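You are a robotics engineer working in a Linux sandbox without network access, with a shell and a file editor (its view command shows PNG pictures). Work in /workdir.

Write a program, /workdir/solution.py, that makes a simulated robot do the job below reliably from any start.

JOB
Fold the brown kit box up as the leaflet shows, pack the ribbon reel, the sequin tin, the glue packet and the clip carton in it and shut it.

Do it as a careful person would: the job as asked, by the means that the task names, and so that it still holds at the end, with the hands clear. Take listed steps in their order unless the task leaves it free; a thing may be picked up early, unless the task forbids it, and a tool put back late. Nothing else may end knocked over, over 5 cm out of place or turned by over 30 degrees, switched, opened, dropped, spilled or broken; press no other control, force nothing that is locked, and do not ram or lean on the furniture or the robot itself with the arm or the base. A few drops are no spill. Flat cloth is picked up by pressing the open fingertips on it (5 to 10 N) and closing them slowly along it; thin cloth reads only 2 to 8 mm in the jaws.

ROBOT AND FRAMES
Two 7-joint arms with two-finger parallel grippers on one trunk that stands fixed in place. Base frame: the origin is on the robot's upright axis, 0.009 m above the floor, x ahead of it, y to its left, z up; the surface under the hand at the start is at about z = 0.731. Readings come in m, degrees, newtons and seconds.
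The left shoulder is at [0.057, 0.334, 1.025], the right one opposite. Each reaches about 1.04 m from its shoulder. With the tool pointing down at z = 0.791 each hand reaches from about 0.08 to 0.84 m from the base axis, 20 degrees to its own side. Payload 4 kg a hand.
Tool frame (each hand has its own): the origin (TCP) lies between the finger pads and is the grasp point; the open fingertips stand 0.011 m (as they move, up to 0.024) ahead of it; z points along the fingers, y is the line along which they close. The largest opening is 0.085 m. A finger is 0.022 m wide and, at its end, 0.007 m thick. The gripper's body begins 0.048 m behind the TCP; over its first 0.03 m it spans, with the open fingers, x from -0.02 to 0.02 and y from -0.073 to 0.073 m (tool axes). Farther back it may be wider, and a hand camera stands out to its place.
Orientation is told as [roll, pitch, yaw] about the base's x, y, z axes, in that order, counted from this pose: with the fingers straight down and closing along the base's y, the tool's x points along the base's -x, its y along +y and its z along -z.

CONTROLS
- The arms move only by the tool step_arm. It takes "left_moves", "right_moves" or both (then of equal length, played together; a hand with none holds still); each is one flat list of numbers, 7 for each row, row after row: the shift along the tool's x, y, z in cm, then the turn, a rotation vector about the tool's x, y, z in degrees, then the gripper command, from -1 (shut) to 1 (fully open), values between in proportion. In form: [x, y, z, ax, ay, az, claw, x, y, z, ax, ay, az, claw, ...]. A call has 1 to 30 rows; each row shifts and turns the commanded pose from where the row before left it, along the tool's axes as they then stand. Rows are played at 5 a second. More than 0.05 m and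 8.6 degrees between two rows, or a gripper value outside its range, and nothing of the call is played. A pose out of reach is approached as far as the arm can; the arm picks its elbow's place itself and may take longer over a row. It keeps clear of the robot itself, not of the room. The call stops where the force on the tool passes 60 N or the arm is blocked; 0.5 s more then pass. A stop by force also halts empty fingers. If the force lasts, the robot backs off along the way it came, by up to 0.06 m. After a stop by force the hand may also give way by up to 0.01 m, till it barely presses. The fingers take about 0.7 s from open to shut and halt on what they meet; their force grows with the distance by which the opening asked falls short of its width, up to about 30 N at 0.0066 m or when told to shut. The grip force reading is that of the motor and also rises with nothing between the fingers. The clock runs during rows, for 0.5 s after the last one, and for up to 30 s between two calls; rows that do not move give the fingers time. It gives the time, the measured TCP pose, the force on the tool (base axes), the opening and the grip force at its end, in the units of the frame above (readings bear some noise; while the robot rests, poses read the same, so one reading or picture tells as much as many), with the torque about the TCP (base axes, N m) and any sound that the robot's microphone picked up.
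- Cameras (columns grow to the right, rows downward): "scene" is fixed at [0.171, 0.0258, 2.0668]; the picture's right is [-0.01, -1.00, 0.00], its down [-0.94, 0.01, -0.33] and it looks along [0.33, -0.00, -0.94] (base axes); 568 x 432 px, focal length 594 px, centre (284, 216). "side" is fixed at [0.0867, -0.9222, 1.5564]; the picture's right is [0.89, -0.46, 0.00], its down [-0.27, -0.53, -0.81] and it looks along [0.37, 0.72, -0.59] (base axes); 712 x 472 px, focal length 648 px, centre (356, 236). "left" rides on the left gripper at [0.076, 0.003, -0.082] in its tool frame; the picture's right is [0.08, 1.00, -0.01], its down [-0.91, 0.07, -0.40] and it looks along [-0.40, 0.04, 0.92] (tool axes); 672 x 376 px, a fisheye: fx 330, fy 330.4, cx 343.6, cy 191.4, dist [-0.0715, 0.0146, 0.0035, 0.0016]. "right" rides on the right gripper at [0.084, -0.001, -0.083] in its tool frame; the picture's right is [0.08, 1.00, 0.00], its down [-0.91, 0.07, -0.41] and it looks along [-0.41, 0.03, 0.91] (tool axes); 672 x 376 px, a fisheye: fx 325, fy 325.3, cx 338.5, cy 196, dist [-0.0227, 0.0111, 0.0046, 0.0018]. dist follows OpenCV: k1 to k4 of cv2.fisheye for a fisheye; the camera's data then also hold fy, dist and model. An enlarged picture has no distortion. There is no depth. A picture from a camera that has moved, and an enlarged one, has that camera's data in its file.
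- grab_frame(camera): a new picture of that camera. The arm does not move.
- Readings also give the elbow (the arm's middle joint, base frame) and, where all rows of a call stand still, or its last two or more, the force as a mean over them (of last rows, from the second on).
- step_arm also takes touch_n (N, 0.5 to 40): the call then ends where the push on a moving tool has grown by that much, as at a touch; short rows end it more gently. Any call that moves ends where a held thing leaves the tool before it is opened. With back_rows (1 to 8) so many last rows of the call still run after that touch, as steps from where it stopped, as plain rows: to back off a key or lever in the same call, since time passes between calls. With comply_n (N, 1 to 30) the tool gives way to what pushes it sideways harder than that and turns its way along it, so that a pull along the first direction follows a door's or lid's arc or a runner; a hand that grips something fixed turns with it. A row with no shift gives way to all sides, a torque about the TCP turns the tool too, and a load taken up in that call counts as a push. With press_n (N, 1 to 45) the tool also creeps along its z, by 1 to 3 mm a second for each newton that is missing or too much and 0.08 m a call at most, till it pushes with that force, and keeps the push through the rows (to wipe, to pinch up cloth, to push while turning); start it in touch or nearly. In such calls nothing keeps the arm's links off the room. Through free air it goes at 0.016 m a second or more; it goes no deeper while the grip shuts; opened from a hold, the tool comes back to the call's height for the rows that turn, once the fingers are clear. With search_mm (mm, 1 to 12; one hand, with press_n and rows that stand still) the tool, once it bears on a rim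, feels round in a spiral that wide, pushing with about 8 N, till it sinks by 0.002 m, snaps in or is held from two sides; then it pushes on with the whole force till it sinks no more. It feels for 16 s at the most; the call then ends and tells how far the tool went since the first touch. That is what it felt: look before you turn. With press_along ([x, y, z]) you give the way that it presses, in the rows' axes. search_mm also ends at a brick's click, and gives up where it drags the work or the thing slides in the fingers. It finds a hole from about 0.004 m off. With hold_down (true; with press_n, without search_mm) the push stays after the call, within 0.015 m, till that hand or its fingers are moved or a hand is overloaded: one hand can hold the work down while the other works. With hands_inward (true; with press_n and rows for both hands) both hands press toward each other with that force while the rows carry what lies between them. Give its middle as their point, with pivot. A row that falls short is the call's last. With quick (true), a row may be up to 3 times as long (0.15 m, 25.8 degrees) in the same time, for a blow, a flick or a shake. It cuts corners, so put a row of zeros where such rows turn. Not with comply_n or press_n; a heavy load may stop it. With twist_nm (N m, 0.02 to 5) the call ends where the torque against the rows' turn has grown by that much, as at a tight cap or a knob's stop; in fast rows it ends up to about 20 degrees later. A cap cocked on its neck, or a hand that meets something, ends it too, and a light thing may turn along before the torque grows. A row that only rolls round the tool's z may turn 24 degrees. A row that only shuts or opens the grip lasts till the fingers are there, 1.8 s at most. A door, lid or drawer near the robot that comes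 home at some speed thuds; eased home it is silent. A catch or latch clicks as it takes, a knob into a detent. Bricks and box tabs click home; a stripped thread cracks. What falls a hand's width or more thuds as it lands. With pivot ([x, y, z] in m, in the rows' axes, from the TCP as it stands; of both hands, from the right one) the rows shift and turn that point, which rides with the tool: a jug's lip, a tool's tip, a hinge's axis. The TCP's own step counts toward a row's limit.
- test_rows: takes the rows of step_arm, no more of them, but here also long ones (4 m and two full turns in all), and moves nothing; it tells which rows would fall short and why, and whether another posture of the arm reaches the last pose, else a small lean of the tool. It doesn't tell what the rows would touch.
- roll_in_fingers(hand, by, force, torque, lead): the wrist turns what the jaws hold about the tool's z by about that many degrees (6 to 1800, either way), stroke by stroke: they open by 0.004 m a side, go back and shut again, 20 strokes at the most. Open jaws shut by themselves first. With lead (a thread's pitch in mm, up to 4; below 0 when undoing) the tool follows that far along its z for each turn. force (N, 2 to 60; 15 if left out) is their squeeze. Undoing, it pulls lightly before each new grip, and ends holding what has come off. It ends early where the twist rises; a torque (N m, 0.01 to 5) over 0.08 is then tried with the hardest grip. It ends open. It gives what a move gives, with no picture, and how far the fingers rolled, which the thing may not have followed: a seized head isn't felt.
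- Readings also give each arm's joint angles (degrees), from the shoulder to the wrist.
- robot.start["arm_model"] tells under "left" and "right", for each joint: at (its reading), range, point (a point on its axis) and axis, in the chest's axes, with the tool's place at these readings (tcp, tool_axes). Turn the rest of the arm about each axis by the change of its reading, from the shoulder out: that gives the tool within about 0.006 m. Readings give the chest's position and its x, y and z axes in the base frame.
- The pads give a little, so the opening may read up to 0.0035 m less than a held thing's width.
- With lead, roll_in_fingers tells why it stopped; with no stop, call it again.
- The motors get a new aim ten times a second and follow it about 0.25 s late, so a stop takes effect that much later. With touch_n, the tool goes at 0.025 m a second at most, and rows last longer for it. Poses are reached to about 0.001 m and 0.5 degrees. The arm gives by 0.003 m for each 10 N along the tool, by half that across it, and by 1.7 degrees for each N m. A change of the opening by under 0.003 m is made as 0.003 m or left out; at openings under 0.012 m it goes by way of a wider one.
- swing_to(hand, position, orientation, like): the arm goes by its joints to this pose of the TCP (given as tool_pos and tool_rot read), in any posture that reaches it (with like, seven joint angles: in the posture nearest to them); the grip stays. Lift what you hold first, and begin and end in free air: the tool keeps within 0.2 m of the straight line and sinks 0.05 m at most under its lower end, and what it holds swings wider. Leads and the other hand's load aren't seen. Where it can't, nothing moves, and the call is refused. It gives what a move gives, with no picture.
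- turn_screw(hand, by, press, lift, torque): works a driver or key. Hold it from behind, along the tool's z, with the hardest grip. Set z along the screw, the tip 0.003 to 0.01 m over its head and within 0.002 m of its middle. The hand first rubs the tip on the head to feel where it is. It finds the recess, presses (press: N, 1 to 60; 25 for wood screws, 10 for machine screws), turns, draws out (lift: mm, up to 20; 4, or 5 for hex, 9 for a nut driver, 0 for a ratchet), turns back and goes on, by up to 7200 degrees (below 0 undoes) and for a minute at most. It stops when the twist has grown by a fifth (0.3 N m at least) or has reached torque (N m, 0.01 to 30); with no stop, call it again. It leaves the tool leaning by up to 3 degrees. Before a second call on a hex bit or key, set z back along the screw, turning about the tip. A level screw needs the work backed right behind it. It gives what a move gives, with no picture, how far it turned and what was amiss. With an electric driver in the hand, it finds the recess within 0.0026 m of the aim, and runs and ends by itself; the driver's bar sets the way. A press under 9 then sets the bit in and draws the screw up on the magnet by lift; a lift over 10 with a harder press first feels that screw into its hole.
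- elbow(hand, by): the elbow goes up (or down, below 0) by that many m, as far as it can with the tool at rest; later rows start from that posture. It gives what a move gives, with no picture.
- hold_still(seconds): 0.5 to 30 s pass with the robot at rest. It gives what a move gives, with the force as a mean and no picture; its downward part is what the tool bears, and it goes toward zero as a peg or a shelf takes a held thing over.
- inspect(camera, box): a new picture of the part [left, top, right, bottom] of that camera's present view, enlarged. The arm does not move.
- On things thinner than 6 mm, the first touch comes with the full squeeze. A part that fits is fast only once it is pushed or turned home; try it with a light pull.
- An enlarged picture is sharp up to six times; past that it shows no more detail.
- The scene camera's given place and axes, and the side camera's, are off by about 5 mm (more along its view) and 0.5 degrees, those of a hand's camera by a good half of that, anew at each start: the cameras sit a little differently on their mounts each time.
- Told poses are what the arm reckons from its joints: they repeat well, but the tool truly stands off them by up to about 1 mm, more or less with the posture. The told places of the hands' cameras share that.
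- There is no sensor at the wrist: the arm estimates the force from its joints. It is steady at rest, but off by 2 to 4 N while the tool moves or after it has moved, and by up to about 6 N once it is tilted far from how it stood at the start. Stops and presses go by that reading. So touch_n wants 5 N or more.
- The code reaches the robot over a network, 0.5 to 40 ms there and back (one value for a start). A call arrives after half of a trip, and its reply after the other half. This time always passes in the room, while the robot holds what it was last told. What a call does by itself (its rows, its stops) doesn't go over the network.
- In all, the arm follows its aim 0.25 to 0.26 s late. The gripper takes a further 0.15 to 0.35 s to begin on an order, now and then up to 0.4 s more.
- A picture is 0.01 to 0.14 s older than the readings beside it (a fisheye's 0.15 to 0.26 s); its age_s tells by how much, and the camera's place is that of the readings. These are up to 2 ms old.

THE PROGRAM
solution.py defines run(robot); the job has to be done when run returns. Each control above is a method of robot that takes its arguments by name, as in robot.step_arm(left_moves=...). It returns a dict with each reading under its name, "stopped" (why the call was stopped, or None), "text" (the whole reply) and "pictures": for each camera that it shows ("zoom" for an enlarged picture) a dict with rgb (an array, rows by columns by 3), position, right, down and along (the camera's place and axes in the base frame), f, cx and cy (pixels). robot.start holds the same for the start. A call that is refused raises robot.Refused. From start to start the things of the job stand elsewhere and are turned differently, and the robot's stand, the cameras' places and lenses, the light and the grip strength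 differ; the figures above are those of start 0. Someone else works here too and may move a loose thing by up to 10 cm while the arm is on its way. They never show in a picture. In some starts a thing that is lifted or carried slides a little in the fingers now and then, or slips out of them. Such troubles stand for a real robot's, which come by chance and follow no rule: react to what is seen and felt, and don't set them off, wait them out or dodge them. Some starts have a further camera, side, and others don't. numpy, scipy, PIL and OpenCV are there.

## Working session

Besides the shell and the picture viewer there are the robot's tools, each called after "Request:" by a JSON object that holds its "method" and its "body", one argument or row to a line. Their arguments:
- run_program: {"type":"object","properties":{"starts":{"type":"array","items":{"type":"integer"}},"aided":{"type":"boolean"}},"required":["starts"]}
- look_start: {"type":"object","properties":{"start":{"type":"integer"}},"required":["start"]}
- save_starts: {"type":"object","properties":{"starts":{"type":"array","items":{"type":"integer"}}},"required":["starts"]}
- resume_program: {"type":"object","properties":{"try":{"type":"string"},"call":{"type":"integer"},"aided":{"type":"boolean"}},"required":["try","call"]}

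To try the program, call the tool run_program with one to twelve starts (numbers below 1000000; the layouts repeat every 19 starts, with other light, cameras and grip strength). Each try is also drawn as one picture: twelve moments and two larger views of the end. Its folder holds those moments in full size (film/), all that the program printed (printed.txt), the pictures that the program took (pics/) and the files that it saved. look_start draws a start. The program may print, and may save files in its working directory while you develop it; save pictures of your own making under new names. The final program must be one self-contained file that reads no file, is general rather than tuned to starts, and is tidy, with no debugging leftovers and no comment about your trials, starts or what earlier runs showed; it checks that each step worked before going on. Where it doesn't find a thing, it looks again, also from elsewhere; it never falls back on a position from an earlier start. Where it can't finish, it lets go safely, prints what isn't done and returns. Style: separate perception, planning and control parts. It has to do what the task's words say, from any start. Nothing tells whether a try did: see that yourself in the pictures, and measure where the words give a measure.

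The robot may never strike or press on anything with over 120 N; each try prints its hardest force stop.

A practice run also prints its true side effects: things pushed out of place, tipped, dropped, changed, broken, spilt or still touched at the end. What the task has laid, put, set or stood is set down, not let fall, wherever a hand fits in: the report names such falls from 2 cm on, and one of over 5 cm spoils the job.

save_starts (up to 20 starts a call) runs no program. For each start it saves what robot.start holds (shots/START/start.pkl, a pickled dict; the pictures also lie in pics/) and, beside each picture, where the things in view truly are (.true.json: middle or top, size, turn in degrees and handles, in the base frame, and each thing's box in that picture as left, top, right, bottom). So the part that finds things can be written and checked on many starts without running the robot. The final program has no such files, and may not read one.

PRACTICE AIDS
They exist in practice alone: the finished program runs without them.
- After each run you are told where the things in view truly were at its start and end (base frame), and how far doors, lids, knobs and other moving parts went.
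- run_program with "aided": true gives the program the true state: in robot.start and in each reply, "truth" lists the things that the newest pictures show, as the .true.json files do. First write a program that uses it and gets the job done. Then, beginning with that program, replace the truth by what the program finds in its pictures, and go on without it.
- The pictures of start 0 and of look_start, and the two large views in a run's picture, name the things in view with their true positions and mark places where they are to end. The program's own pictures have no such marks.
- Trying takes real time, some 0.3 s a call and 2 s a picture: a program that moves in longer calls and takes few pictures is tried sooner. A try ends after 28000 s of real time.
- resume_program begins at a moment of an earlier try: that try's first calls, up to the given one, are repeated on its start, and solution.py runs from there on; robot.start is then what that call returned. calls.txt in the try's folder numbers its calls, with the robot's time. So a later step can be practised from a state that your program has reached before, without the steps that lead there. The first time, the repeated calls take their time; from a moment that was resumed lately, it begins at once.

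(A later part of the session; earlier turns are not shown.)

```bash
cd /workdir && cat src/f_job.py
```

```text
# ------------------------------------------------------------------------ the job

class Job:
    """The steps of the job; each checks its result and raises Trouble where it can't get there."""

    def __init__(self, robot):
        self.robot, self.arms, self.sight = robot, Arms(robot), Sight()
        self.borders = (None, None)
        self.things = {}
        self.packed = set()
        self.carrier = None
        self.holds = {}
        self.springy = set()
        self.guesses = []
        self.set_share = 0.63

    # .................................................................... moving

    def here(self, hand):
        return self.sight.frame.local_way(self.arms.now(hand)._replace(width=self.arms.aimed_width(hand)))

    def go(self, paths, **options):
        """Play paths that are given in the box's frame; a hand that holds the box braces against the other's push."""
        paths = {hand: [self.sight.frame.world_way(way) for way in ways] for hand, ways in paths.items()}
        for hand, hold in self.holds.items():
            paths[hand] = [hold._replace(push=hold.push - way.push * [0.85, 0.85, 0]) for way in paths[other(hand)]]
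        return self.arms.move(paths, **options)

    def travel(self, goals, z=ABOVE):
        """Bring hands over their goals, at this height or more."""
        paths = {}
        for hand, goal in goals.items():
            here = self.here(hand)
            paths[hand] = [level(here, z)] * int(here.tip[2] < z - 5) + [level(goal, max(z, goal.tip[2]))]
        self.go(paths)

    def hold(self, holds):
        self.go({hand: landing(hold)[:1] for hand, hold in holds.items()}, step=18)
        self.go({hand: landing(hold)[1:] for hand, hold in holds.items()})
        self.holds = {hand: self.sight.frame.world_way(hold) for hand, hold in holds.items()}

    def let_go(self):
        holds, self.holds = self.holds, {}
        self.arms.move({hand: landing(hold)[-2::-1] + [level(hold, self.sight.frame.origin[2] + ABOVE)]
                        for hand, hold in holds.items()})

    def take(self, stance):
        """Look at the box from a stance, then hold it down."""
        self.let_go()
        for _ in range(3):
            self.travel({other(stance.holder): stance.lookout})
            self.travel({stance.holder: stance.hold}, 110)
            self.arms.spread('left')
            if self.look([other(stance.holder)]) < 8:
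                return self.hold({stance.holder: stance.hold})
        raise Trouble('the box keeps moving')

    # .................................................................... looking

    def picture(self, camera):
        return self.sight.view(camera, self.robot.grab_frame(camera=camera), self.arms.reading)

    def overview(self, x=400):
        """A picture of the whole table, with the arms out of the way."""
        self.let_go()
        z = self.sight.frame.origin[2] + 270
        self.travel({hand: self.sight.frame.local_way(at((x, 520 * SIDE[hand], z), tool(180))) for hand in HANDS}, RAISED)
        return self.picture('scene')

    def expect(self, name, *angles):
        """Note how a crease that is about to be worked may stand at the next look, if not as before."""
        self.springy.add(name)
        self.guesses = [{name: angle} for angle in angles]

    def look(self, hands):
        self.arms.wait(0.5)
        return self.measure([self.picture(hand) for hand in hands])

    def measure(self, views):
        """Measure the box's place and its springy creases anew; tell how far it has moved."""
        before, creases, guesses = self.sight.frame, sorted(self.springy), self.guesses + [{}]
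        if not self.sight.choose(views, creases, guesses):
            self.sight.search(views[0], 120, 24)
            if not self.sight.choose(views, creases, guesses):
                self.sight.frame = before
                raise Trouble('the box is not seen as it should be')
        self.guesses, corners = [], [(0, 150, 0), (0, -250, 0)]
        return np.linalg.norm(self.sight.frame.world(corners) - before.world(corners), axis=1).max()

    def find_things(self, view):
        """Note where the things that are still to be packed lie in a picture of the whole table."""
        near = np.array([500, 0, self.sight.frame.origin[2] + THING_HEIGHT])
        found = {name: self.sight.find_thing(view, name, near, 600, 2.0) for name in KINDS if name not in self.packed}
        self.things.update({name: thing for name, thing in found.items() if thing})

    def take_stock(self):
        """See from above whether the box and the things still are where they were."""
        scene, before = self.overview(), (self.sight.frame, dict(self.sight.angles))
        if self.measure([scene]) < 8:
            self.sight.frame, self.sight.angles = before
        self.find_things(scene)

    def survey(self):
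        """Find the blank and the things, feel the table's height and set the cameras right by the blank's outline."""
        self.arms.unwind()
        for x in (400, 300, 500):
            scene = self.overview(x)
            if not self.sight.find_blank(scene):
                continue
            views = []
            for goals in surveying(self.sight.frame):
                self.arms.move({hand: [goal] for hand, goal in goals.items()})
                self.arms.wait(0.5)
                views += [self.picture(hand) for hand in HANDS]
            for view in views[:2]:
                self.sight.learn_card(view)
            self.feel_table()
            if self.sight.fit([scene] + views, mounts=True, reaches=(25, 12, 5, 2)) > 0.7:
                self.borders = self.sight.borders(scene)
                return self.find_things(scene)
        raise Trouble('the blank was not found')

    def feel_table(self):
        probe = at((0, 30, 26), tool(270))
        self.travel({'left': probe})
        self.go({'left': [probe]}, step=25)
        if not self.go({'left': [level(probe, -25)]}, step=4, touch_n=7):
            raise Trouble('the table was not felt')
        self.go({'left': [self.here('left')._replace(push=np.array([0, 0, -8]))]})
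        frame = self.sight.frame
        self.sight.frame = Frame(*frame.origin[:2], self.arms.now('left').tip[2] - CARD, frame.yaw)
        self.travel({'left': probe})

    # .................................................................... folding

    def slide_box(self, room):
        """Slide the box to where it has this room."""
        self.let_go()
        goal = work_place(room, self.sight.frame, self.borders, self.things.values())
        for attempt in range(6):
            holds = dragging(self.sight.frame, goal, self.borders[0])
            self.travel(holds, 120)
            if self.look(HANDS) > 20:
                continue
            frame = self.sight.frame
            if max(np.linalg.norm(goal.origin - frame.origin), 3 * abs(goal.yaw - frame.yaw)) < 5 + 2 * attempt:
                return
            self.hold(holds)
            self.arms.move({hand: drag_path(hold, frame, goal) for hand, hold in holds.items()})
            self.sight.frame, self.holds = goal, {hand: goal.world_way(hold) for hand, hold in holds.items()}
            self.let_go()
        raise Trouble('the box would not slide into reach')

    def lift(self, hand, flap, **how):
        self.travel({hand: flap.approach()[0]})
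        self.go({hand: flap.approach()[1:]}, step=25)
        self.arms.trim(hand)
        for path in flap.lift(**how):
            self.go({hand: path})

    def check(self, stance, name):
        """Look how a crease stands."""
        self.travel({other(stance.holder): stance.lookout})
        self.look([other(stance.holder)])
        return self.sight.angles[name]

    def fold(self, stance, flap, wanted, least, limit, dwell):
        """Fold a panel over, a little farther each time, until it springs back to no less than the wanted angle."""
        hand, rest, top = other(stance.holder), self.sight.angles[flap.name], limit
        for _ in range(3):
            if rest > (least if top == limit else wanted - 3):
                return
            top = min(wanted / self.set_share, limit)
            there, back = flap.overfold(top)
            self.expect(flap.name, top * self.set_share, top * self.set_share / 2)
            if rest < 25:
                self.lift(hand, flap)
            else:
                self.travel({hand: there[0]})
            self.go({hand: there})
            self.arms.wait(dwell)
            self.go({hand: back})
            rest = self.check(stance, flap.name)
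            if rest > top / 2:
                self.set_share = rest / top
        if rest < least - 5:
            raise Trouble(f'the {flap.name} would not stay up')

    def fold_ear(self, stance, name):
        hand, (there, back) = other(stance.holder), ear_paths(name)
        if self.sight.angles[name] < 60:
            self.travel({hand: there[0]})
            self.go({hand: there[:1]}, step=25)
            self.arms.trim(hand)
            self.guesses = [{name: 85}]
            self.go({hand: there[1:]})
            self.arms.wait(2)
            self.go({hand: back})
            if self.check(stance, name) < 60:
                raise Trouble(f'the {name} would not fold in')

    def fold_sides(self):
        self.slide_box(TRAY_ROOM)
        self.take(SIDE_STANCE)
        for side in SIDES:
            self.fold(SIDE_STANCE, side, 98, 80, 147, 10)

    def fold_ears(self):
        for stance, ear in ((SIDE_STANCE, 'front ear'), (EAR_STANCE, 'back ear')):
            if stance.holder not in self.holds:
                self.take(stance)
            for end in ('far', 'near'):
                self.fold_ear(stance, f'{end} {ear}')

    def raise_front(self):
        """Stand the front wall up; the left fingers end on top of the inner wall."""
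        if self.sight.angles['inner wall'] < 12:
            self.expect('inner wall', 22)
            self.lift('left', INNER_WALL, top=58, first=8, force=15)
            if self.check(FRONT_STANCE, 'inner wall') < 12:
                raise Trouble('the inner wall would not lift')
        wall, slope = self.sight.angles['front wall'], sum(self.sight.angles[name] for name in FRONT) - 180
        approach, rise = front_wall_paths() if slope < -50 else sprung_wall_paths(wall, slope)
        self.travel({'left': approach[0]})
        self.go({'left': approach})
        self.arms.trim('left')
        self.springy.add('front wall')
        self.guesses = [LOCKED_FRONT] + SPRUNG_FRONTS
        self.go({'left': rise})

    def press_past_ears(self):
        """Bear on the inner wall until the ears under it have sunk and drawn the sides upright."""
        self.go({'left': [on_inner_wall('left', slope) for slope in (*sweep(-15, -5, 1), *sweep(0, 33, 2))]})
        for force in sweep(8, 22, 1):
            self.arms.wait(2)
            if self.here('left').tip[2] < on_inner_wall('left', 22).tip[2]:
                return self.go({'left': [on_inner_wall('left', 31)]})
            self.go({'left': [on_inner_wall('left', 33, force)]})
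        raise Trouble('the ears would not give way to the inner wall')

    def roll_home(self):
        """The right fingers take the inner wall over and roll it down while the left ones bear on its top."""
        self.let_go()
        self.go({'right': [on_inner_wall('right', 30, 0, 30)]})
        self.go({'right': [on_inner_wall('right', 30, 0, 6), on_inner_wall('right', 33)]}, step=6)
        self.go({'left': [on_inner_wall('left', 30, 0, 6)]}, step=4)
        self.go({'left': [at((40, 100, ABOVE), on_wall(0).axes)]})
        self.hold({'left': on_wall(26)})
        self.go({'right': [on_inner_wall('right', slope, slope / 5) for slope in sweep(36, 90, 2)]})
        self.holds = {'left': self.sight.frame.world_way(on_wall(42))}
        self.go({'right': [on_inner_wall('right', 90, force) for force in (18, 18, 18, 21, 24, 24, 24, 24, 12, 0)]})
        self.go({'right': [on_inner_wall('right', 50, 0, 40), EAR_STANCE.lookout]})
        self.holds = {}

    def fold_front(self):
        """Raise the front wall, roll the inner wall over the ears and press its tabs into their slots."""
        self.take(FRONT_STANCE)
        self.arms.heard, press = '', on_wall(44, -4)
        if self.sight.angles['front wall'] < 80:
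            self.raise_front()
            self.press_past_ears()
            self.roll_home()
        else:
            self.let_go()
            self.travel({'right': EAR_STANCE.lookout, 'left': press})
        self.go({'left': [press]}, step=6)
        self.arms.wait(6)
        home = 'click' in self.arms.heard or self.here('left').tip[2] < 51.5
        self.go({'left': landing(press)[::-1] + [at((0, 40, 130), tool(270))]})
        self.look(HANDS)
        if not home or self.sight.angles['front wall'] < 80:
            raise Trouble('the tabs did not click home')
        self.springy.clear()
        self.sight.angles.update(LOCKED_FRONT)

    def fold_wings(self):
        self.take_stock()
        self.slide_box(LID_ROOM)
        self.take(WING_STANCE)
        self.set_share = 0.59
        for wing in WINGS:
            self.fold(WING_STANCE, wing, 98, 93, 175, 7)
        self.fold(WING_STANCE, LID_FLAP, 65, 55, 160, 7)
        self.springy.clear()

    def lift_lid(self):
        """Lift the lid by its flap, so that it stays high enough for the fingers to get behind it."""
        flap = self.sight.angles['flap']
        self.go({'right': [holding_flap(0, flap, 30, 70), holding_flap(0, flap, 30, 55)]})
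        self.arms.trim('right')
        self.expect('back wall', 20, 28)
        self.go({'right': [holding_flap(0, flap, 30)] + [holding_flap(0, flap)] * 2}, step=20)
        self.go({'right': [holding_flap(wall, flap) for wall in sweep(0, 55, 5)]})
        self.arms.wait(3)
        self.go({'right': [holding_flap(wall, flap) for wall in sweep(55, 15, 6)]
                 + [holding_flap(15, flap, 36)] * 2 + [holding_flap(15, flap, 36, 75)]})
        if self.check(BACK_STANCE, 'back wall') < 14:
            raise Trouble('the lid would not lift')

    def fold_back(self):
        self.take(BACK_STANCE)
        if self.sight.angles['back wall'] < 14:
            self.lift_lid()
        axes = behind_lid(0, 0).axes
        self.go({'right': [at((0, -370, 170), axes), at((0, -350, behind_lid(10, 0).tip[2] + 10), axes)]})
        self.arms.trim('right')
        self.expect('back wall', 40, 32)
        self.go({'right': [behind_lid(wall, max(wall - 45, 0) / 4) for wall in sweep(12, 90, 5)]})
        self.arms.wait(6)
        self.go({'right': [behind_lid(wall, 0) for wall in sweep(90, 25, 7)] + [at((0, -350, z), axes) for z in (90, RAISED)]})
        if self.check(BACK_STANCE, 'back wall') < 27:
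            raise Trouble('the back wall would not stay up')
        self.springy.clear()

    # .................................................................... packing

    def spot(self, hand, name, near, reach=160):
        """Look for a thing with a hand's camera and note where it is."""
        self.arms.wait(0.5)
        thing = self.sight.find_thing(self.picture(hand), name, near, reach, 1.0)
        if thing:
            self.things[name] = thing
        return thing

    def seek(self, name):
        """Look for a lost thing from above, then with the hands' cameras beside the box and in it."""
        self.things.pop(name, None)
        self.take_stock()
        for hand, v in (('left', 260), ('right', -420), ('left', 0)):
            if name not in self.things:
                self.travel({hand: at((-60, v, RAISED), tool(180))}, RAISED)
                self.spot(hand, name, self.sight.frame.world([0, v, THING_HEIGHT]), 260)
        if name not in self.things:
            raise Trouble(f'the {name} was not found')

    def grasp(self, hand, name):
        others = [thing for key, thing in self.things.items() if key != name]
        return grasp(name, self.things[name], hand, self.sight.frame,
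                     obstacles(self.sight.frame, self.sight.angles, others, self.borders[1]))

    def pick(self, hand, name):
        """Take a thing between the fingers; gives the grip, or None."""
        self.travel({other(hand): ASIDE[other(hand)]}, RAISED)
        self.travel({hand: viewing(self.grasp(hand, name))}, RAISED)
        for _ in range(3):
            self.go({hand: [viewing(self.grasp(hand, name))]})
            thing = self.spot(hand, name, self.things[name].middle)
            if not thing:
                return None
            grip = self.grasp(hand, name)
            self.go({hand: [level(grip, 80), level(grip, 40)]})
            self.arms.trim(hand)
            again = self.spot(hand, name, thing.middle)
            if again and np.linalg.norm(again.middle - thing.middle) < 9 and not self.go({hand: [grip]}, step=5, touch_n=7):
                for width in thing.width + 1.5 - 3.2 * np.arange(6):
                    self.go({hand: [grip._replace(width=width)] * 4})
                    if self.arms.grip_force(hand) > 5:
                        return grip._replace(width=width)
            self.go({hand: [level(grip, ABOVE)]}, step=20)
        return None

    def set_down(self, hand, way, floor):
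        """Lower what a hand holds till it stands, let go of it and rise."""
        self.go({hand: [level(way, floor + 3.5)]}, step=4, touch_n=7)
        self.carrier = None
        loose = level(way, self.here(hand).tip[2])._replace(width=min(self.arms.now(hand).width + 8, OPEN))
        self.go({hand: [loose] * 4})
        self.go({hand: [level(loose, max(100, loose.tip[2] + 30))]}, step=20)

    def put(self, hand, name, grip):
        """Carry a thing to its spot in the box; tell whether it is then seen there."""
        path = carry_path(name, grip)
        self.carrier = hand
        try:
            self.go({hand: path}, step=25, carrying=True)
            self.look(HANDS)
            self.go({hand: [path[-1], level(path[-1], 34)]}, step=20, carrying=True)
        except Slip:
            self.carrier = None
            return False
        self.arms.trim(hand)
        self.set_down(hand, path[-1], CARD)
        self.go({hand: [viewing(path[-1])]})
        place = self.sight.frame.world([*SPOTS[name], CARD + THING_HEIGHT])
        thing = self.spot(hand, name, place)
        return thing is not None and np.linalg.norm(thing.middle - place) < 13

    def pack(self):
        self.take_stock()
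        for name in KINDS:
            for attempt in range(5):
                if name in self.packed:
                    break
                if attempt or name not in self.things:
                    self.seek(name)
                hand = 'left' if self.sight.frame.local(self.things[name].middle)[1] > -90 else 'right'
                grip = self.pick(hand, name)
                if grip and self.put(hand, name, grip):
                    self.packed.add(name)
            if name not in self.packed:
                raise Trouble(f'the {name} could not be put in the box')

    # .................................................................... shutting

    def swing_lid(self):
        """Push the lid over till its wings are in the box, then take it and the back wall between the open fingers."""
        first, bent = self.sight.angles['back wall'], max(self.sight.angles['lid'], 0)
        start = behind_lid(first - 12, bent)
        self.go({'right': [at((0, -360, RAISED), start.axes), at((0, -350, start.tip[2]), start.axes)]})
        self.arms.trim('right')
        self.springy, self.guesses = {'back wall', 'lid'}, LIDS
        self.go({'right': [start] + [behind_lid(wall, max(bent, (wall - 30) / 6)) for wall in sweep(first, 90, 7)]})
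        if self.go({'right': [behind_lid(90, lid) for lid in sweep(np.clip(bent, 16, 58), 64, 6)]}, touch_n=10):
            raise Trouble('a wing caught on a side')
        self.go({'right': [behind_lid(90, 64, nearer, lean) for nearer, lean in ((13, 34), (25, 26), (38, 26))]
                 + [astride_lid(64, width, 4, 0) for width in (0, 15, 30, 45, 60, 70, 78, 78)]
                 + [astride_lid(64, gap=4, tilt=7), astride_lid(64, gap=4), astride_lid(66)]})

    def tuck_flap(self):
        """Bend the flap back with the left fingers and lower it in behind the front wall."""
        hold, flap, self.holds = LID_STANCE.hold, self.sight.angles['flap'], {}
        self.go({'left': [level(hold, 49), at((0, 94, 56), hold.axes), at((0, 125, 60), hold.axes)]})
        self.go({'right': [astride_lid(71)]})
        self.go({'left': [before_flap(71, flap, 0, 12), before_flap(71, flap), before_flap(71, 80, 1),
                          before_flap(71, 90, 2), before_flap(71, 102, 2.7)]}, step=6)
        caught = self.go({'right': [astride_lid(75), astride_lid(80, force=3)]}, step=4, touch_n=10)
        self.go({'left': [at((0, 115, 62), tool(270, 0, 10)), at((0, 180, 130), tool(270))]})
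        if caught:
            raise Trouble('the flap caught on the front wall')

    def shut(self):
        self.travel(ASIDE, RAISED)
        self.take(LID_STANCE)
        self.swing_lid()
        self.tuck_flap()
        self.go({'right': [astride_lid(85, force=2), astride_lid(90, force=3), astride_lid(92, force=10)]}, step=4)
        self.arms.wait(8)
        free = astride_lid(90, OPEN, force=0)
        self.go({'right': [astride_lid(91, OPEN, force=2)] * 3 + [free, level(free, ABOVE), LID_STANCE.lookout]})
        self.arms.wait(8)
        self.look(HANDS)
        if self.sight.angles['back wall'] + self.sight.angles['lid'] < 174:
            raise Trouble('the lid came up again')

    def withdraw(self):
        """Set down what is carried, let go of the box and lift both hands clear."""
        if self.carrier:
            self.set_down(self.carrier, self.here(self.carrier), 0)
        self.holds = {}
        for hand in HANDS:
            here = self.here(hand)
            if self.arms.now(hand).width > here.width + 1.5:
                here = here._replace(width=min(here.width + 30, OPEN))
            self.go({hand: [level(here, here.tip[2])] * 4 + [level(here, max(RAISED, here.tip[2]))]}, step=20)


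STEPS = {'find the blank': Job.survey, 'fold the sides': Job.fold_sides, 'fold the ears': Job.fold_ears,
         'fold the front wall': Job.fold_front, 'fold the wings and the flap': Job.fold_wings,
         'fold the back wall': Job.fold_back, 'pack the things': Job.pack, 'shut the lid': Job.shut}


def attempt(job, action, purpose):
    try:
        action(job)
        return True
    except (Trouble, job.robot.Refused) as trouble:
        print(f'Could not {purpose}: {trouble}.')
        return False


def run(robot):
    job, undone, setbacks = Job(robot), list(STEPS), 0
    while undone and setbacks < 3:
        if attempt(job, STEPS[undone[0]], undone[0]):
            undone, setbacks = undone[1:], 0
        else:
            setbacks += 1
            attempt(job, Job.withdraw, 'lift the hands clear')
    print(f'Not done: {", ".join(undone)}.' if undone else 'The box is folded, packed and shut.')
```

```bash
cd /workdir && cat src/c_sight.py src/e_arms.py
```

```text
# ======================================================================== perception

TABLE_GUESS = 738.0
BOX_REACH = 400
CELL = 4.0

# The colour of a thing, as weights on the logarithms of red, green and blue, and how much it outdoes its ground in that.
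Kind = namedtuple('Kind', 'colour contrast round')
KINDS = {
    'ribbon reel': Kind((1, -0.5, -0.5), 0.18, True),
    'sequin tin': Kind((-0.7, 1, -0.3), 0.18, True),
    'glue packet': Kind((0.2, 0.3, 0.5), 0.15, False),
    'clip carton': Kind((-0.2, -0.8, 1), 0.18, False),
}
# A thing as seen from above; yaw is the direction of its length.
Thing = namedtuple('Thing', 'middle yaw length width')
# A straight border on the table: the points p with (p - point) @ inward > 0 are on its free side.
Border = namedtuple('Border', 'point inward half_length')


def sample(image, pixels):
    """An image's values at these (column, row) places; NaN outside it."""
    places = pixels.astype(np.float32)
    return cv2.remap(image, places[..., 0], places[..., 1], cv2.INTER_LINEAR, borderValue=(np.nan,) * 4)


def hue(rgb):
    """Two numbers for a colour that don't change with its brightness."""
    logs = np.log(rgb + 6)
    return np.stack([logs[..., 0] - logs[..., 2], logs[..., 1] - (logs[..., 0] + logs[..., 2]) / 2], axis=-1)


def level_grid(middle, reach, z, cell):
    """A square of level points, x along its rows and y along its columns."""
    steps = np.arange(-round(reach / cell), round(reach / cell) + 1) * cell
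    return np.stack(np.broadcast_arrays(middle[0] + steps[:, None], middle[1] + steps, float(z)), axis=-1)


class View:
    """One picture, with its camera and with the hands that may hide part of it."""

    def __init__(self, camera, lens, mount, hands):
        self.camera, self.lens, self.mount, self.hands = camera, lens, mount, hands
        self.rgb = np.asarray(lens['rgb'], np.float32)

    def placement(self):
        """The camera's place and axes, set right by the shift and turn of its mount."""
        axes = np.column_stack([self.lens[key] for key in ('right', 'down', 'along')])
        place = 1000 * np.asarray(self.lens['position']) + axes @ self.mount[:3]
        return place, axes @ Rotation.from_rotvec(self.mount[3:], degrees=True).as_matrix()

    def project(self, points):
        place, axes = self.placement()
        rays = (points - place) @ axes
        if self.lens.get('model') == 'fisheye':
            off_axis = np.hypot(rays[..., 0], rays[..., 1]) + 1e-9
            angle = np.arctan2(off_axis, rays[..., 2])
            scale = angle * np.polyval([*self.lens['dist'][::-1], 1], angle ** 2) / off_axis
        else:
            scale = 1 / np.maximum(rays[..., 2], 1)
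        focal = [self.lens['f'], self.lens.get('fy', self.lens['f'])]
        return rays[..., :2] * scale[..., None] * focal + [self.lens['cx'] - 0.5, self.lens['cy'] - 0.5]

    def colours(self, points):
        return sample(self.rgb, self.project(points))

    def hidden(self, points):
        place = self.placement()[0]
        lines = place + np.linspace(0.12, 1, 70)[:, None, None] * (points - place)
        away = np.linalg.norm(lines - place, axis=-1) > 45
        return np.any([(clearance(hand, lines) < 4) & away for hand in self.hands], axis=(0, 1))

    def silhouette(self, frame, angles):
        """The points of the box that lie on its outline in this picture: panel, flat place and outward direction."""
        cover, found = np.zeros(self.rgb.shape[:2], np.float32), []
        for name, (points, outward) in RIMS.items():
            under, over, beyond, along = self.project(frame.world(folded(
                name, [points, points + CARD * UP, points + outward, points + np.cross(UP, outward)], angles)))
            normal = (along - under) @ [[0, 1], [-1, 0]]
            normal *= (np.sign(np.sum(normal * (beyond - under), axis=1)) / np.linalg.norm(normal, axis=1))[:, None]
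            upper = np.sum(normal * (over - under), axis=1, keepdims=True) > 0
            outline = np.where(upper, over, under)
            cv2.fillPoly(cover, [np.round(np.clip(outline, -5000, 5000) * 16).astype(np.int32)], 1, shift=4)
            found.append((np.full(len(points), name), points + CARD * UP * upper, normal, outline))
        names, points, normals, pixels = map(np.concatenate, zip(*found))
        free = sample(cover, pixels + np.array([2.0, 4.0, 6.0])[:, None, None] * normals).max(axis=0) < 0.3
        for name in set(names[free]):
            mine = free & (names == name)
            free[mine] = ~self.hidden(frame.world(folded(name, points[mine], angles)))
        return names[free], points[free], normals[free], pixels[free]

    def card_edges(self, frame, angles, card, reach):
        """Where card meets its ground within reach of the box's outline; NaN where it doesn't."""
        names, points, normals, pixels = self.silhouette(frame, angles)
        if not len(names):
            return names, points, normals, np.zeros(0)
        span = int(reach * self.lens['f'] / (self.placement()[0][2] - frame.origin[2])) + 6
        offsets = np.arange(-span, span + 0.1, 0.5)
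        profiles = sample(self.rgb, pixels[:, None] + offsets[:, None] * normals[:, None])
        like = ndimage.uniform_filter1d(np.nan_to_num(likeness(profiles, card)), 5, axis=1)
        fall = -ndimage.gaussian_filter1d(profiles[..., 0] - profiles[..., 2], 2, axis=1, order=1)
        rank = np.where((like[:, :-12] > 0) & (like[:, 12:] < 0), np.nan_to_num(fall[:, 6:-6]), 0)
        best = rank.argmax(axis=1) + 6
        near = best[:, None] + np.arange(-3, 4)
        weights = np.maximum(np.take_along_axis(fall, near, axis=1), 1e-3) ** 2
        offset = np.where(rank.max(axis=1) > 0.5, np.sum(weights * offsets[near], axis=1) / weights.sum(axis=1), np.nan)
        return names, points, normals, np.sum(pixels * normals, axis=1) + offset


def likeness(rgb, card):
    """From 1 for the card's hue down to -1 for quite another."""
    return np.clip(2 - np.linalg.norm(hue(rgb) - card, axis=-1) / 0.17, -1, 1)


def softened(errors, scale):
    """Errors that count for ever less as they grow past a scale; missing ones count for nothing."""
    errors = np.nan_to_num(errors)
    return scale * np.sign(errors) * np.sqrt(np.log1p((errors / scale) ** 2))


class Sight:
    """Keeps track of where the box is and how its creases stand, and finds the other things."""

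    def __init__(self):
        self.frame = Frame(480, 60, TABLE_GUESS, 0)
        self.angles = dict.fromkeys(PANELS, 0.0)
        self.mounts = {camera: np.zeros(6) for camera in ('scene', *HANDS)}
        self.card = {}

    def view(self, camera, reply, reading):
        return View(camera, reply['pictures'][camera], self.mounts[camera], [hand_state(reading, hand) for hand in HANDS])

    def learn_card(self, view):
        """Take the card's hue in this camera from the flat blank."""
        colours = view.colours(self.frame.world(level_grid((0, -20), 65, CARD, 3) * [1, 3, 1]))
        self.card[view.camera] = np.median(hue(colours[colours[..., 0] > 0.6 * np.nanmedian(colours[..., 0])]), axis=0)

    def find_blank(self, view):
        """Search a view of the whole table for the flat blank."""
        hues = hue(view.colours(level_grid((480, 0), 300, TABLE_GUESS, 4))).reshape(-1, 2)
        low, high = np.nanpercentile(hues[:, 0], [80, 96])
        self.card[view.camera] = np.median(hues[(hues[:, 0] >= low) & (hues[:, 0] <= high)], axis=0)
        self.search(view, 320, 180)
        self.learn_card(view)
        return self.fit([view], reaches=(14, 7, 4)) > 0.5

    def shadow(self, view, yaw):
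        """What the box, so turned, covers of the table around its middle in this view."""
        eye, origin = view.placement()[0], self.frame.origin
        cover = np.zeros((2 * round(BOX_REACH / CELL) + 1,) * 2, np.float32)
        for name, panel in PANELS.items():
            corners = Frame(*origin, yaw).world(folded(name, [(*corner, CARD) for corner in panel.outline], self.angles))
            cast = eye + (corners - eye) * (origin[2] + CARD - eye[2]) / np.minimum(corners[:, 2:] - eye[2], -10) - origin
            cv2.fillPoly(cover, [np.round((cast[:, 1::-1] + BOX_REACH) / CELL).astype(np.int32)], 1)
        return cover

    def search(self, view, reach, swing):
        """Move the frame to where, within reach and swing, the box covers card best."""
        points = level_grid(self.frame.origin, BOX_REACH + reach, self.frame.origin[2] + CARD, CELL)
        like = np.nan_to_num(likeness(view.colours(points), self.card[view.camera])).astype(np.float32)
        best = -np.inf, None
        for yaw in self.frame.yaw + sweep(-swing, swing, 3):
            cover = self.shadow(view, yaw)
            template = 2 * cover - cv2.dilate(cover, np.ones((9, 9))) - 0.7 * cv2.erode(cover, np.ones((9, 9)))
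            _, score, _, (column, row) = cv2.minMaxLoc(cv2.matchTemplate(like, template, cv2.TM_CCORR))
            if score > best[0]:
                best = score, Frame(*(self.frame.origin + [row * CELL - reach, column * CELL - reach, 0]), wrap(yaw))
        self.frame = best[1]

    def choose(self, views, creases, guesses):
        """Fit the box from each guess at its creases and keep the best fit, if it is good enough."""
        frame, angles = self.frame, dict(self.angles)
        fits = [(0.55, frame, angles)]
        for guess in guesses:
            self.frame = frame
            self.angles.update({**angles, **guess})
            share = self.fit(views, creases)
            if all(abs(self.angles[name] - {**angles, **guess}[name]) < 25 for name in creases):
                fits.append((share, self.frame, dict(self.angles)))
        _, self.frame, best = max(fits, key=lambda fit: fit[0])
        self.angles.update(best)
        return best is not angles

    def fit(self, views, creases=(), mounts=False, reaches=(14, 7, 3, 2)):
        """Fit the frame, the angles of these creases and, if asked, the cameras' mounts to the box's outline.

        Gives the share of the outline that is then seen where it should be.
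        """
        cameras = sorted({view.camera for view in views}) if mounts else []
        z = self.frame.origin[2]
        first = np.concatenate([[*self.frame.origin[:2], self.frame.yaw], [self.angles[name] for name in creases],
                                *(self.mounts[camera] for camera in cameras)])
        leeway = np.array([10, 10, 4] + [20] * len(creases) + [2, 2, 5, 0.3, 0.3, 0.3] * len(cameras))

        def misfit(values, edges):
            self.frame = Frame(*values[:2], z, values[2])
            self.angles.update(zip(creases, values[3:]))
            for camera, mount in zip(cameras, values[3 + len(creases):].reshape(-1, 6)):
                self.mounts[camera][:] = mount
            errors = []
            for view, (names, points, normals, seen) in zip(views, edges):
                points = points.copy()
                for name in set(names):
                    points[names == name] = folded(name, points[names == name], self.angles)
                errors.append(np.sum(view.project(self.frame.world(points)) * normals, axis=1) - seen)
            return np.concatenate(errors)

        values = first
        for reach in reaches:
            edges = [view.card_edges(self.frame, self.angles, self.card[view.camera], reach) for view in views]
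            values = optimize.least_squares(
                lambda trial: np.append(softened(misfit(trial, edges), reach / 3), (trial - first) / leeway),
                values, x_scale=leeway, ftol=1e-4).x
        errors = misfit(values, edges)
        return np.sum(np.abs(errors) < 2) / max(len(errors), 30)

    def borders(self, view):
        """The table's near edge and the leaflet's foot."""
        around = np.concatenate([points + 14 * outward for points, outward in RIMS.values()])
        colours = view.colours(self.frame.world(around)[None])
        table = np.median(colours[likeness(colours, self.card[view.camera]) < -0.5], axis=0)
        steps, best = np.arange(-420, 421, 3.0), {-1: (0.1, None), 1: (0.1, None)}
        for yaw in sweep(-36, 36, 1):
            line = Frame(*self.frame.world([0, -70, 0]), yaw)
            points = line.world(np.stack(np.broadcast_arrays(steps[:, None], np.arange(-520, 521, 10), 0), axis=-1))
            colours = view.colours(points)
            lighter = np.log((colours[..., 2] + 6) / (table[2] + 6))
            foreign = np.minimum(np.hypot(np.linalg.norm(hue(colours) - hue(table), axis=-1), 0.4 * lighter) / 0.3, 1)
            foreign[np.all(np.abs(self.frame.local(points)[..., :2] + [0, 72]) < [135, 270], axis=-1)] = 0.5
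            for side, feature, length in ((-1, foreign, 1000), (1, np.clip(lighter / 0.7, 0, 1), 420)):
                strips = ndimage.uniform_filter1d(np.nan_to_num(feature), length // 10, axis=1, mode='constant')
                rise = ndimage.correlate1d(strips, side * np.repeat([-1, 1], 5) / 5, axis=0) * (side * steps > 20)[:, None]
                if rise.max() > best[side][0]:
                    point = points[np.unravel_index(rise.argmax(), rise.shape)]
                    best[side] = rise.max(), Border(point, -side * line.axes[:, 0], length / 2)
        return best[-1][1], best[1][1]

    def find_thing(self, view, name, near, reach, cell):
        """The best match for a thing within reach of a place, or None."""
        kind, z = KINDS[name], near[2]
        points = level_grid(near, reach, z, cell)
        shade = np.log(view.colours(points) + 6) @ kind.colour
        seen = np.isfinite(shade)
        if not seen.any():
            return None
        shade = ndimage.gaussian_filter(np.where(seen, shade, np.nanmax(shade)), 0.6)
        best = kind.contrast, None
        for level in np.arange(np.percentile(shade, 20), shade.max(), 0.04):
            for contour in cv2.findContours((shade > level).astype(np.uint8), cv2.RETR_LIST, cv2.CHAIN_APPROX_SIMPLE)[0]:
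                hull = cv2.convexHull(contour)[:, 0, ::-1].astype(np.float32)
                middle, sides, yaw = cv2.minAreaRect(hull)
                width, length = (np.sort(sides) + 0.7) * cell
                fill = cv2.contourArea(hull) / max(np.prod(sides), 1)
                if not (36 < width and length < min(70, 1.35 * width) and 0.7 < fill < 0.88 if kind.round else
                        15 < width < 58 and 38 < length < 76 and fill > 0.84):
                    continue
                border, outward = rim(hull, 1)
                inner, outer = (ndimage.map_coordinates(shade, (border + step * outward)[:, :2].T, order=1, mode='nearest')
                                for step in np.array([-1, 1]) * (1 + 1.2 / cell) + 0.4)
                score = np.percentile(inner - outer, 25)
                if score > best[0]:
                    best = score, Thing(points[0, 0] + [*np.multiply(middle, cell), 0],
                                        wrap(yaw + 90 * (sides[1] > sides[0]), 180), length, width)
        return best[1]


# ======================================================================== control

# ------------------------------------------------------------------------ the arms

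JOINT_STIFFNESS = np.array([860, 680, 1820, 3760, 410, 450, 450])


def jacobian(model, joint_angles):
    """How the TCP shifts (m) and the tool turns for a radian of each joint."""
    points, axes = np.array([*model['point'], model['tcp']]), np.array(model['axis'])
    for joint, change in enumerate(np.subtract(joint_angles, model['at'])):
        swing = turn(axes[joint], change).T
        points[joint + 1:] = points[joint] + (points[joint + 1:] - points[joint]) @ swing
        axes[joint + 1:] = axes[joint + 1:] @ swing
    return np.hstack([np.cross(axes, points[-1] - points[:-1]), axes]).T


def compliance(model, joint_angles):
    """How far the tool of an arm in this posture gives way to a force, in mm/N."""
    levers = jacobian(model, joint_angles)[:3]
    return 1000 * (levers / JOINT_STIFFNESS) @ levers.T + 0.17 * np.eye(3)


def encode(hand, way):
    """A waypoint as numbers that can be blended: TCP, lean, turn within the wrist's range, and opening."""
    lean = Rotation.align_vectors([way.axes[:, 2]], [-UP])[0]
    x, y, _ = lean.inv().apply(-way.axes[:, 0])
    middle = 155 * SIDE[hand]
    yaw = middle + wrap(np.degrees(np.arctan2(y, x)) - middle)
    return np.array([*(way.tip - way.axes[:, 2] * tip_length(way.width)), *lean.as_rotvec(degrees=True)[:2], yaw, way.width])


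def attitude(pose):
    return Rotation.from_rotvec([*pose[3:5], 0], degrees=True) * Rotation.from_matrix(tool(pose[5]))


class Arms:
    """Moves both hands through absolute waypoints."""

    def __init__(self, robot):
        self.robot = robot
        self.reading = robot.start
        self.model = robot.start['arm_model']
        self.aim = {hand: encode(hand, self.now(hand)) for hand in HANDS}
        self.sag = {hand: np.zeros(3) for hand in HANDS}
        self.heard = ''

    def now(self, hand):
        return hand_state(self.reading, hand)

    def aimed_width(self, hand):
        return self.aim[hand][6]

    def grip_force(self, hand):
        return self.reading[hand + '_grip_force']

    def wait(self, seconds):
        self.reading = self.robot.hold_still(seconds=seconds)
        self.heard += str(self.reading.get('heard', ''))

    def trim(self, hand):
        """Make up for how far a hand that hangs free stands off its aim."""
        self.sag[hand] = np.clip(0.75 * (encode(hand, self.now(hand)) - self.aim[hand])[:3], -3, 3)

    def unwind(self):
        """Roll both hands by half a turn toward the middle of their last joint's range."""
        self.reading = self.robot.step_arm(**{
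            hand + '_moves': [0, 0, 0, 0, 0, -12.0 * SIDE[hand] * float(np.sign(self.reading[hand + '_joint angles'][6])), 1] * 15
            for hand in HANDS})
        self.aim = {hand: encode(hand, self.now(hand)) for hand in HANDS}

    def spread(self, hand):
        """Swing an elbow that has drifted inward out to its own side, by the third joint, while the hand hangs free."""
        joints = np.array(self.reading[hand + '_joint angles'])
        if joints[2] < -15:
            return
        for third in sweep(joints[2], -45, 2):
            idle = np.linalg.svd(jacobian(self.model[hand], joints))[2][-1]
            joints += idle * (third - joints[2]) / idle[2]
        self.reading = self.robot.swing_to(hand=hand, position=self.reading[hand + '_tool_pos'],
                                           orientation=self.reading[hand + '_tool_rot'], like=joints.tolist())
        self.aim[hand][:6] = encode(hand, self.now(hand))[:6]

    def move(self, paths, step=45, carrying=False, **options):
        """Play a path for one hand or both; tell whether a touch that was asked for ended it."""
        poses = {}
        for hand, ways in paths.items():
            give = compliance(self.model[hand], self.reading[hand + '_joint angles'])
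            poses[hand] = [encode(hand, way._replace(tip=way.tip + give @ way.push - self.sag[hand])) for way in ways]
        for _ in range(12):
            poses = {hand: self._in_rows(hand, goals, step) for hand, goals in poses.items() if goals}
            if not poses:
                return False
            count = min(30, max(map(len, poses.values())))
            played = self._play({hand: (rows + rows[-1:] * count)[:count] for hand, rows in poses.items()}, options)
            stopped = self.reading['stopped']
            if stopped and 'left the tool' in stopped:
                if carrying:
                    raise Slip(stopped)
            elif stopped and 'touch_n' in options:
                return True
            elif stopped:
                raise Trouble(stopped)
            poses = {hand: rows[played:] for hand, rows in poses.items()}
        raise Trouble('a path could not be followed')

    def _in_rows(self, hand, goals, step):
        poses = [self.aim[hand]]
        for goal in goals:
            change = goal - poses[-1]
            count = int(max(np.linalg.norm(change[:3]) / step, (np.hypot(*change[3:5]) + abs(change[5])) / 8.5)) + 1
            poses += [np.append(pose[:6], goal[6]) for pose in np.linspace(poses[-1], goal, count + 1)[1:]]
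        return poses[1:]

    def _play(self, poses, options):
        """One call of the robot; keeps the aims in step with its commanded poses and gives the count of rows played."""
        moves = {}
        for hand, rows in poses.items():
            moves[hand + '_moves'] = np.concatenate([
                [*attitude(last).inv().apply(pose[:3] - last[:3]) / 10,
                 *(attitude(last).inv() * attitude(pose)).as_rotvec(degrees=True), 2 * pose[6] / OPEN - 1]
                for last, pose in zip([self.aim[hand]] + rows, rows)]).tolist()
        self.reading = self.robot.step_arm(**moves, **options)
        self.heard += str(self.reading.get('heard', ''))
        short = dict(re.findall(r'(left|right) hand out of reach[^\n]*?row (\d+)', self.reading['text']))
        ends = [*short.values(), *re.findall(r'in row (\d+)', self.reading['stopped'] or ''), *map(len, poses.values())]
        played = max(min(map(int, ends)), 1)
        self.aim.update({hand: rows[played - 1].copy() for hand, rows in poses.items()})
        shortfall = 0
        for hand in HANDS if self.reading['stopped'] else short:
            reached = encode(hand, self.now(hand))
            shortfall = max(shortfall, np.linalg.norm((reached - self.aim[hand])[:6]))
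            self.aim[hand][:6] = reached[:6]
        if short and shortfall > 25:
            raise Trouble('a pose was out of reach')
        return played
```

```bash
cd /workdir && cat mk.py dev/h.py dev/s.sh dev/x_hold.py; ls runs/054_start1
```

```text
"""mk.py [final] [last=N] [peek=a,b] [resume=RUNDIR_GLOB:step]"""
import sys,glob,pickle,base64
A=dict(a.split('=') if '=' in a else (a,'') for a in sys.argv[1:])
parts=[open(f).read() for f in sorted(glob.glob('/workdir/src/?_*.py'))]; s=''.join(parts)
if 'final' not in A:
    s+=open('/workdir/dev/h.py').read()+f"JOB0={''.join(parts[:-1]).count(chr(10))}; LAST={A.get('last',99)}; DEV.peek={A.get('peek','').split(',')}\n"; R=''
    if 'resume' in A:
        d,k=A['resume'].split(':'); fs=sorted(glob.glob(f'/workdir/runs/{d}*/state{k}.pkl')); S=[pickle.load(open(f,'rb')) for f in fs]
        for f,x in zip(fs,S): print(f.split('/')[-2],'step',x['step'],'call',x['n'])
        R=base64.b64encode(pickle.dumps(S)).decode()
    s+=f'RESUME={R!r}\n'
    if 'extra' in A: s+=open(A['extra']).read()
open('/workdir/solution.py','w').write(s); compile(s,'s','exec')


# ---- dev harness
import pickle,sys,time,base64,traceback,copy
LOG=open('log.txt','w')
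def log(*a): print(*a,file=LOG,flush=True)
def f1(v): return ','.join('%.1f'%x for x in np.ravel(v))
def f0(v): return ','.join('%.0f'%x for x in np.ravel(v))
TN={'front wall':'A','wall top':'B','inner wall':'C','back wall':'K','lid':'L','lid flap':'F','left side':'S+','right side':'S-','left front ear':'FE+','right front ear':'FE-','left back ear':'BE+','right back ear':'BE-','left lid wing':'W+','right lid wing':'W-'}
MN={k.replace('left','far').replace('right','near').replace('lid ',''):v for k,v in TN.items()}
class DEV: n=0; job=None; T={}; peek=(); views=[]; last={}; t=0
PIV={'front wall':(0,86.5),'back wall':(0,-86.5),'right side':(-81.5,0),'left side':(81.5,0)}
def tframe(T):
    A=[];B=[]; pv=dict(PIV); flat=lambda n: n in T and abs(T[n]['now'])<4
    if flat('back wall'):
        pv['lid']=(0,-134.5)
        if flat('lid'): pv['lid flap']=(0,-296.7); pv['right lid wing']=(-76.5,-216.5); pv['left lid wing']=(76.5,-216.5)
    if flat('front wall'): pv['wall top']=(0,135)
    for k,m in pv.items():
        if k in T: A.append(m);B.append(T[k]['pivot'][:2])
    if len(A)<2: return None
    A=np.array(A)@[1,1j];B=np.array(B)*1000@[1,1j]
    r=((B-B.mean())*np.conj(A-A.mean())).sum(); r/=abs(r); o=B.mean()-r*A.mean()
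    return np.array([o.real,o.imag,np.degrees(np.angle(r))])
def caller():
    fr=sys._getframe(2)
    while fr.f_code.co_name in('move','_play','wait','go','picture','<listcomp>','<dictcomp>','call','wrapped','travel','play') and fr.f_back: fr=fr.f_back
    return f'{fr.f_code.co_name}:{fr.f_lineno-JOB0}'
def note_truth(r):
    T={t['name'].replace('brown kit box ',''):t for t in r.get('truth') or []}; DEV.T.update(T); o=''
    for k,s in TN.items():
        if k in T and abs(T[k]['now']-DEV.last.get(k,0))>0.9: DEV.last[k]=T[k]['now']; o+=f" {s}={T[k]['now']:.0f}"
    t=tframe(T)
    if t is not None and DEV.job:
        F=DEV.job.sight.frame; d=np.r_[F.local([*t[:2],0])[:2],t[2]-F.yaw]
        if np.abs((t-DEV.last.get('box',t))*[1,1,2]).max()>1.5: o+=f' box {f1(d)}'; DEV.last['box']=t
        DEV.last.setdefault('box',t)
    if T.get('brown kit box',{}).get('tilt'): o+=f" tilt {T['brown kit box']['tilt']}"
    return o
class Spy:
    def __init__(s,r): s.r=r; s.start=r.start; s.Refused=r.Refused
    def __getattr__(s,name):
        def call(**kw):
            if DEV.n>900: raise SystemExit('call budget')
            r=getattr(s.r,name)(**kw); DEV.n+=1; who=caller(); o=f'#{DEV.n} {who}'; F=DEV.job.sight.frame
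            if name in('step_arm','hold_still'):
                DEV.t=r['time']
                if name=='step_arm': DEV.T={}
                for h in HANDS:
                    w=F.local_way(hand_state(r,h)); old=F.local_way(DEV.job.arms.now(h))
                    if np.linalg.norm(w.tip-old.tip)>1.5 or abs(w.width-old.width)>1 or np.linalg.norm(w.push-old.push)>5:
                        o+=f" |{h[0]} {f1(w.tip) if w.tip[2]<70 else f0(w.tip)}"
                        if np.linalg.norm(w.push)>4.5: o+=f" f={f0(w.push)}"
                        if w.width>1: o+=f" w={w.width:.1f} g={r[h+'_grip_force']:.0f}"
                if r['stopped']: o+=' STOP '+r['stopped'][8:66]
                if r.get('heard'): o+=f" SOUND {r['heard']}"
                o+=''.join(' SHORT '+l[:5]+l[l.find(':'):] for l in r['text'].split('\n') if 'out of reach' in l)
                if who.split(':')[0] in DEV.peek and 'truth' in s.start:
                    o+=' T:'+note_truth(s.r.grab_frame(camera='side' if 'side' in DEV.cams else 'left')); DEV.n+=1
                if '|' in o or 'S' in o or 'T:' in o: log(o)
            else:
                t=note_truth(r)
                if t: log(o,kw.get('camera',''),'T:'+t)
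            return r
        return call
def patch():
    fit,find=Sight.fit,Sight.find_thing
    def wrapped(s,views,creases=(),**kw):
        before=copy.deepcopy(s); t0=time.process_time(); q=fit(s,views,creases,**kw); t=tframe(DEV.T); est=np.r_[s.frame.origin[:2],s.frame.yaw]
        tv={v:DEV.T[k]['now'] for k,v in TN.items() if k in DEV.T}
        log(f'  #{DEV.n} fit {q:.2f} {f1(est)}','' if t is None else 'err '+f1(est-t),*(f"{MN[c]}={s.angles[c]:.0f}"+(f"({s.angles[c]-tv[MN[c]]:+.0f})" if MN[c] in tv and abs(s.angles[c]-tv[MN[c]])>1 else '') for c in creases))
        if kw.get('mounts'): log('  z',f1(s.frame.origin[2]),DEV.T.get('brown kit box',{}).get('foot_top_z'))
        keep('fit',before,views,(creases,kw)); return q
    def wrapped2(s,view,name,*a):
        th=find(s,view,name,*a); t=DEV.T.get(name); o=f'  #{DEV.n} {view.camera} {name}: '+('none' if not th else f1([*th.middle[:2],th.yaw,th.length,th.width]))
        if th and t: o+=' err '+f1([*(th.middle[:2]-np.array(t['centre'][:2])*1000),0 if KINDS[name].round else wrap(th.yaw-t['yaw'],180),th.length-t['size'][0]*1000,th.width-t['size'][1]*1000])
        log(o); keep('find',s,[view],(name,)+a); return th
    pl=Arms._play
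    def play(a,*k):
        n=pl(a,*k); pickle.dump((DEV.n,{h:(p[:3]/1000,attitude(p).as_matrix()) for h,p in a.aim.items()},{k:v for k,v in a.reading.items() if k not in('pictures','truth')}),HIST); HIST.flush(); return n
    Sight.fit,Sight.find_thing,Arms._play=wrapped,wrapped2,play
def sight_state(s): return copy.deepcopy(dict(vars(s),frame=[*s.frame.origin,s.frame.yaw]))
def keep(kind,s,views,args):
    pickle.dump((kind,DEV.n,sight_state(s),[(v.camera,v.lens,[tuple(h) for h in v.hands]) for v in views],args,DEV.T),VIEWS); VIEWS.flush()
VIEWS=open('views.pkl','wb'); HIST=open('moves.pkl','wb')
def pack_state(o):
    if isinstance(o,(Way,Thing,Border)): return ('@',type(o).__name__,tuple(o))
    if isinstance(o,Frame): return ('@','Frame',(*o.origin,o.yaw))
    if isinstance(o,dict): return {k:pack_state(v) for k,v in o.items()}
    if isinstance(o,tuple): return tuple(map(pack_state,o))
    return o
def unpack_state(o):
    if isinstance(o,tuple) and o and isinstance(o[0],str) and o[0]=='@': return globals()[o[1]](*o[2])
    if isinstance(o,dict): return {k:unpack_state(v) for k,v in o.items()}
    if isinstance(o,tuple): return tuple(map(unpack_state,o))
    return o
plain_run=run
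def run(robot):
    patch(); robot=Spy(robot); init=Job.__init__; names=list(STEPS); first=0; st=None; DEV.cams=list(robot.start['pictures'])
    if RESUME and robot.start.get('time',0)>0:
        st=min(pickle.loads(base64.b64decode(RESUME)),key=lambda s: np.linalg.norm(np.subtract(s['pos'],robot.start['left_tool_pos']))); first=st['step']; DEV.n=st['n']; DEV.cams=st['cams']
    def new_init(job,robot):
        robot.start.setdefault('arm_model',None); init(job,robot); DEV.job=job
        if st:
            for o,k in((job,'job'),(job.sight,'sight'),(job.arms,'arms')): vars(o).update(unpack_state(st[k]))
    Job.__init__=new_init
    def stepper(i,f):
        def step(job):
            if i>first:
                job.arms.wait(0.5)
                pickle.dump(dict(step=i,n=DEV.n,cams=DEV.cams,pos=job.arms.reading['left_tool_pos'],**{k:pack_state({a:b for a,b in vars(o).items() if a not in('robot','arms','sight','reading')}) for o,k in((job,'job'),(job.sight,'sight'),(job.arms,'arms'))}),open(f'state{i}.pkl','wb'))
            log(f'== {i} {names[i]} call {DEV.n} t={DEV.t:.0f}')
            try: f(job)
            except Exception as e: log('FAILED',repr(e),'' if isinstance(e,Trouble) else traceback.format_exc()[-900:]); raise
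        return step
    for i,k in enumerate(names):
        STEPS[k]=stepper(i,STEPS[k])
        if not first<=i<=LAST: del STEPS[k]
    plain_run(robot); log(f'== end t={DEV.t:.0f}')
#!/bin/bash
# s.sh RUN [regex] [from-regex]: compact log view
for d in /workdir/runs/$1*; do echo "-- $(basename $d)"; awk "/${3:-.}/{f=1} f" $d/log.txt | grep -E "${2:-==|T:|FAILED|STOP|SOUND|SHORT}" | cut -c1-${W:-150}; done
_run=run
def run(robot):
    _run(robot); sp=DEV.job.robot
    if 'truth' in robot.start:
        for k in range(3):
            sp.hold_still(seconds=20); r=robot.grab_frame(camera='right'); log('later',[(t['name'][14:],t['now']) for t in r['truth'] if t['name'][14:] in('lid','back wall','lid flap')])
calls.txt
film
film.png
log.txt
moves.pkl
pics
printed.txt
solution.py
state1.pkl
state2.pkl
state3.pkl
state4.pkl
state5.pkl
state6.pkl
state7.pkl
views.pkl
```

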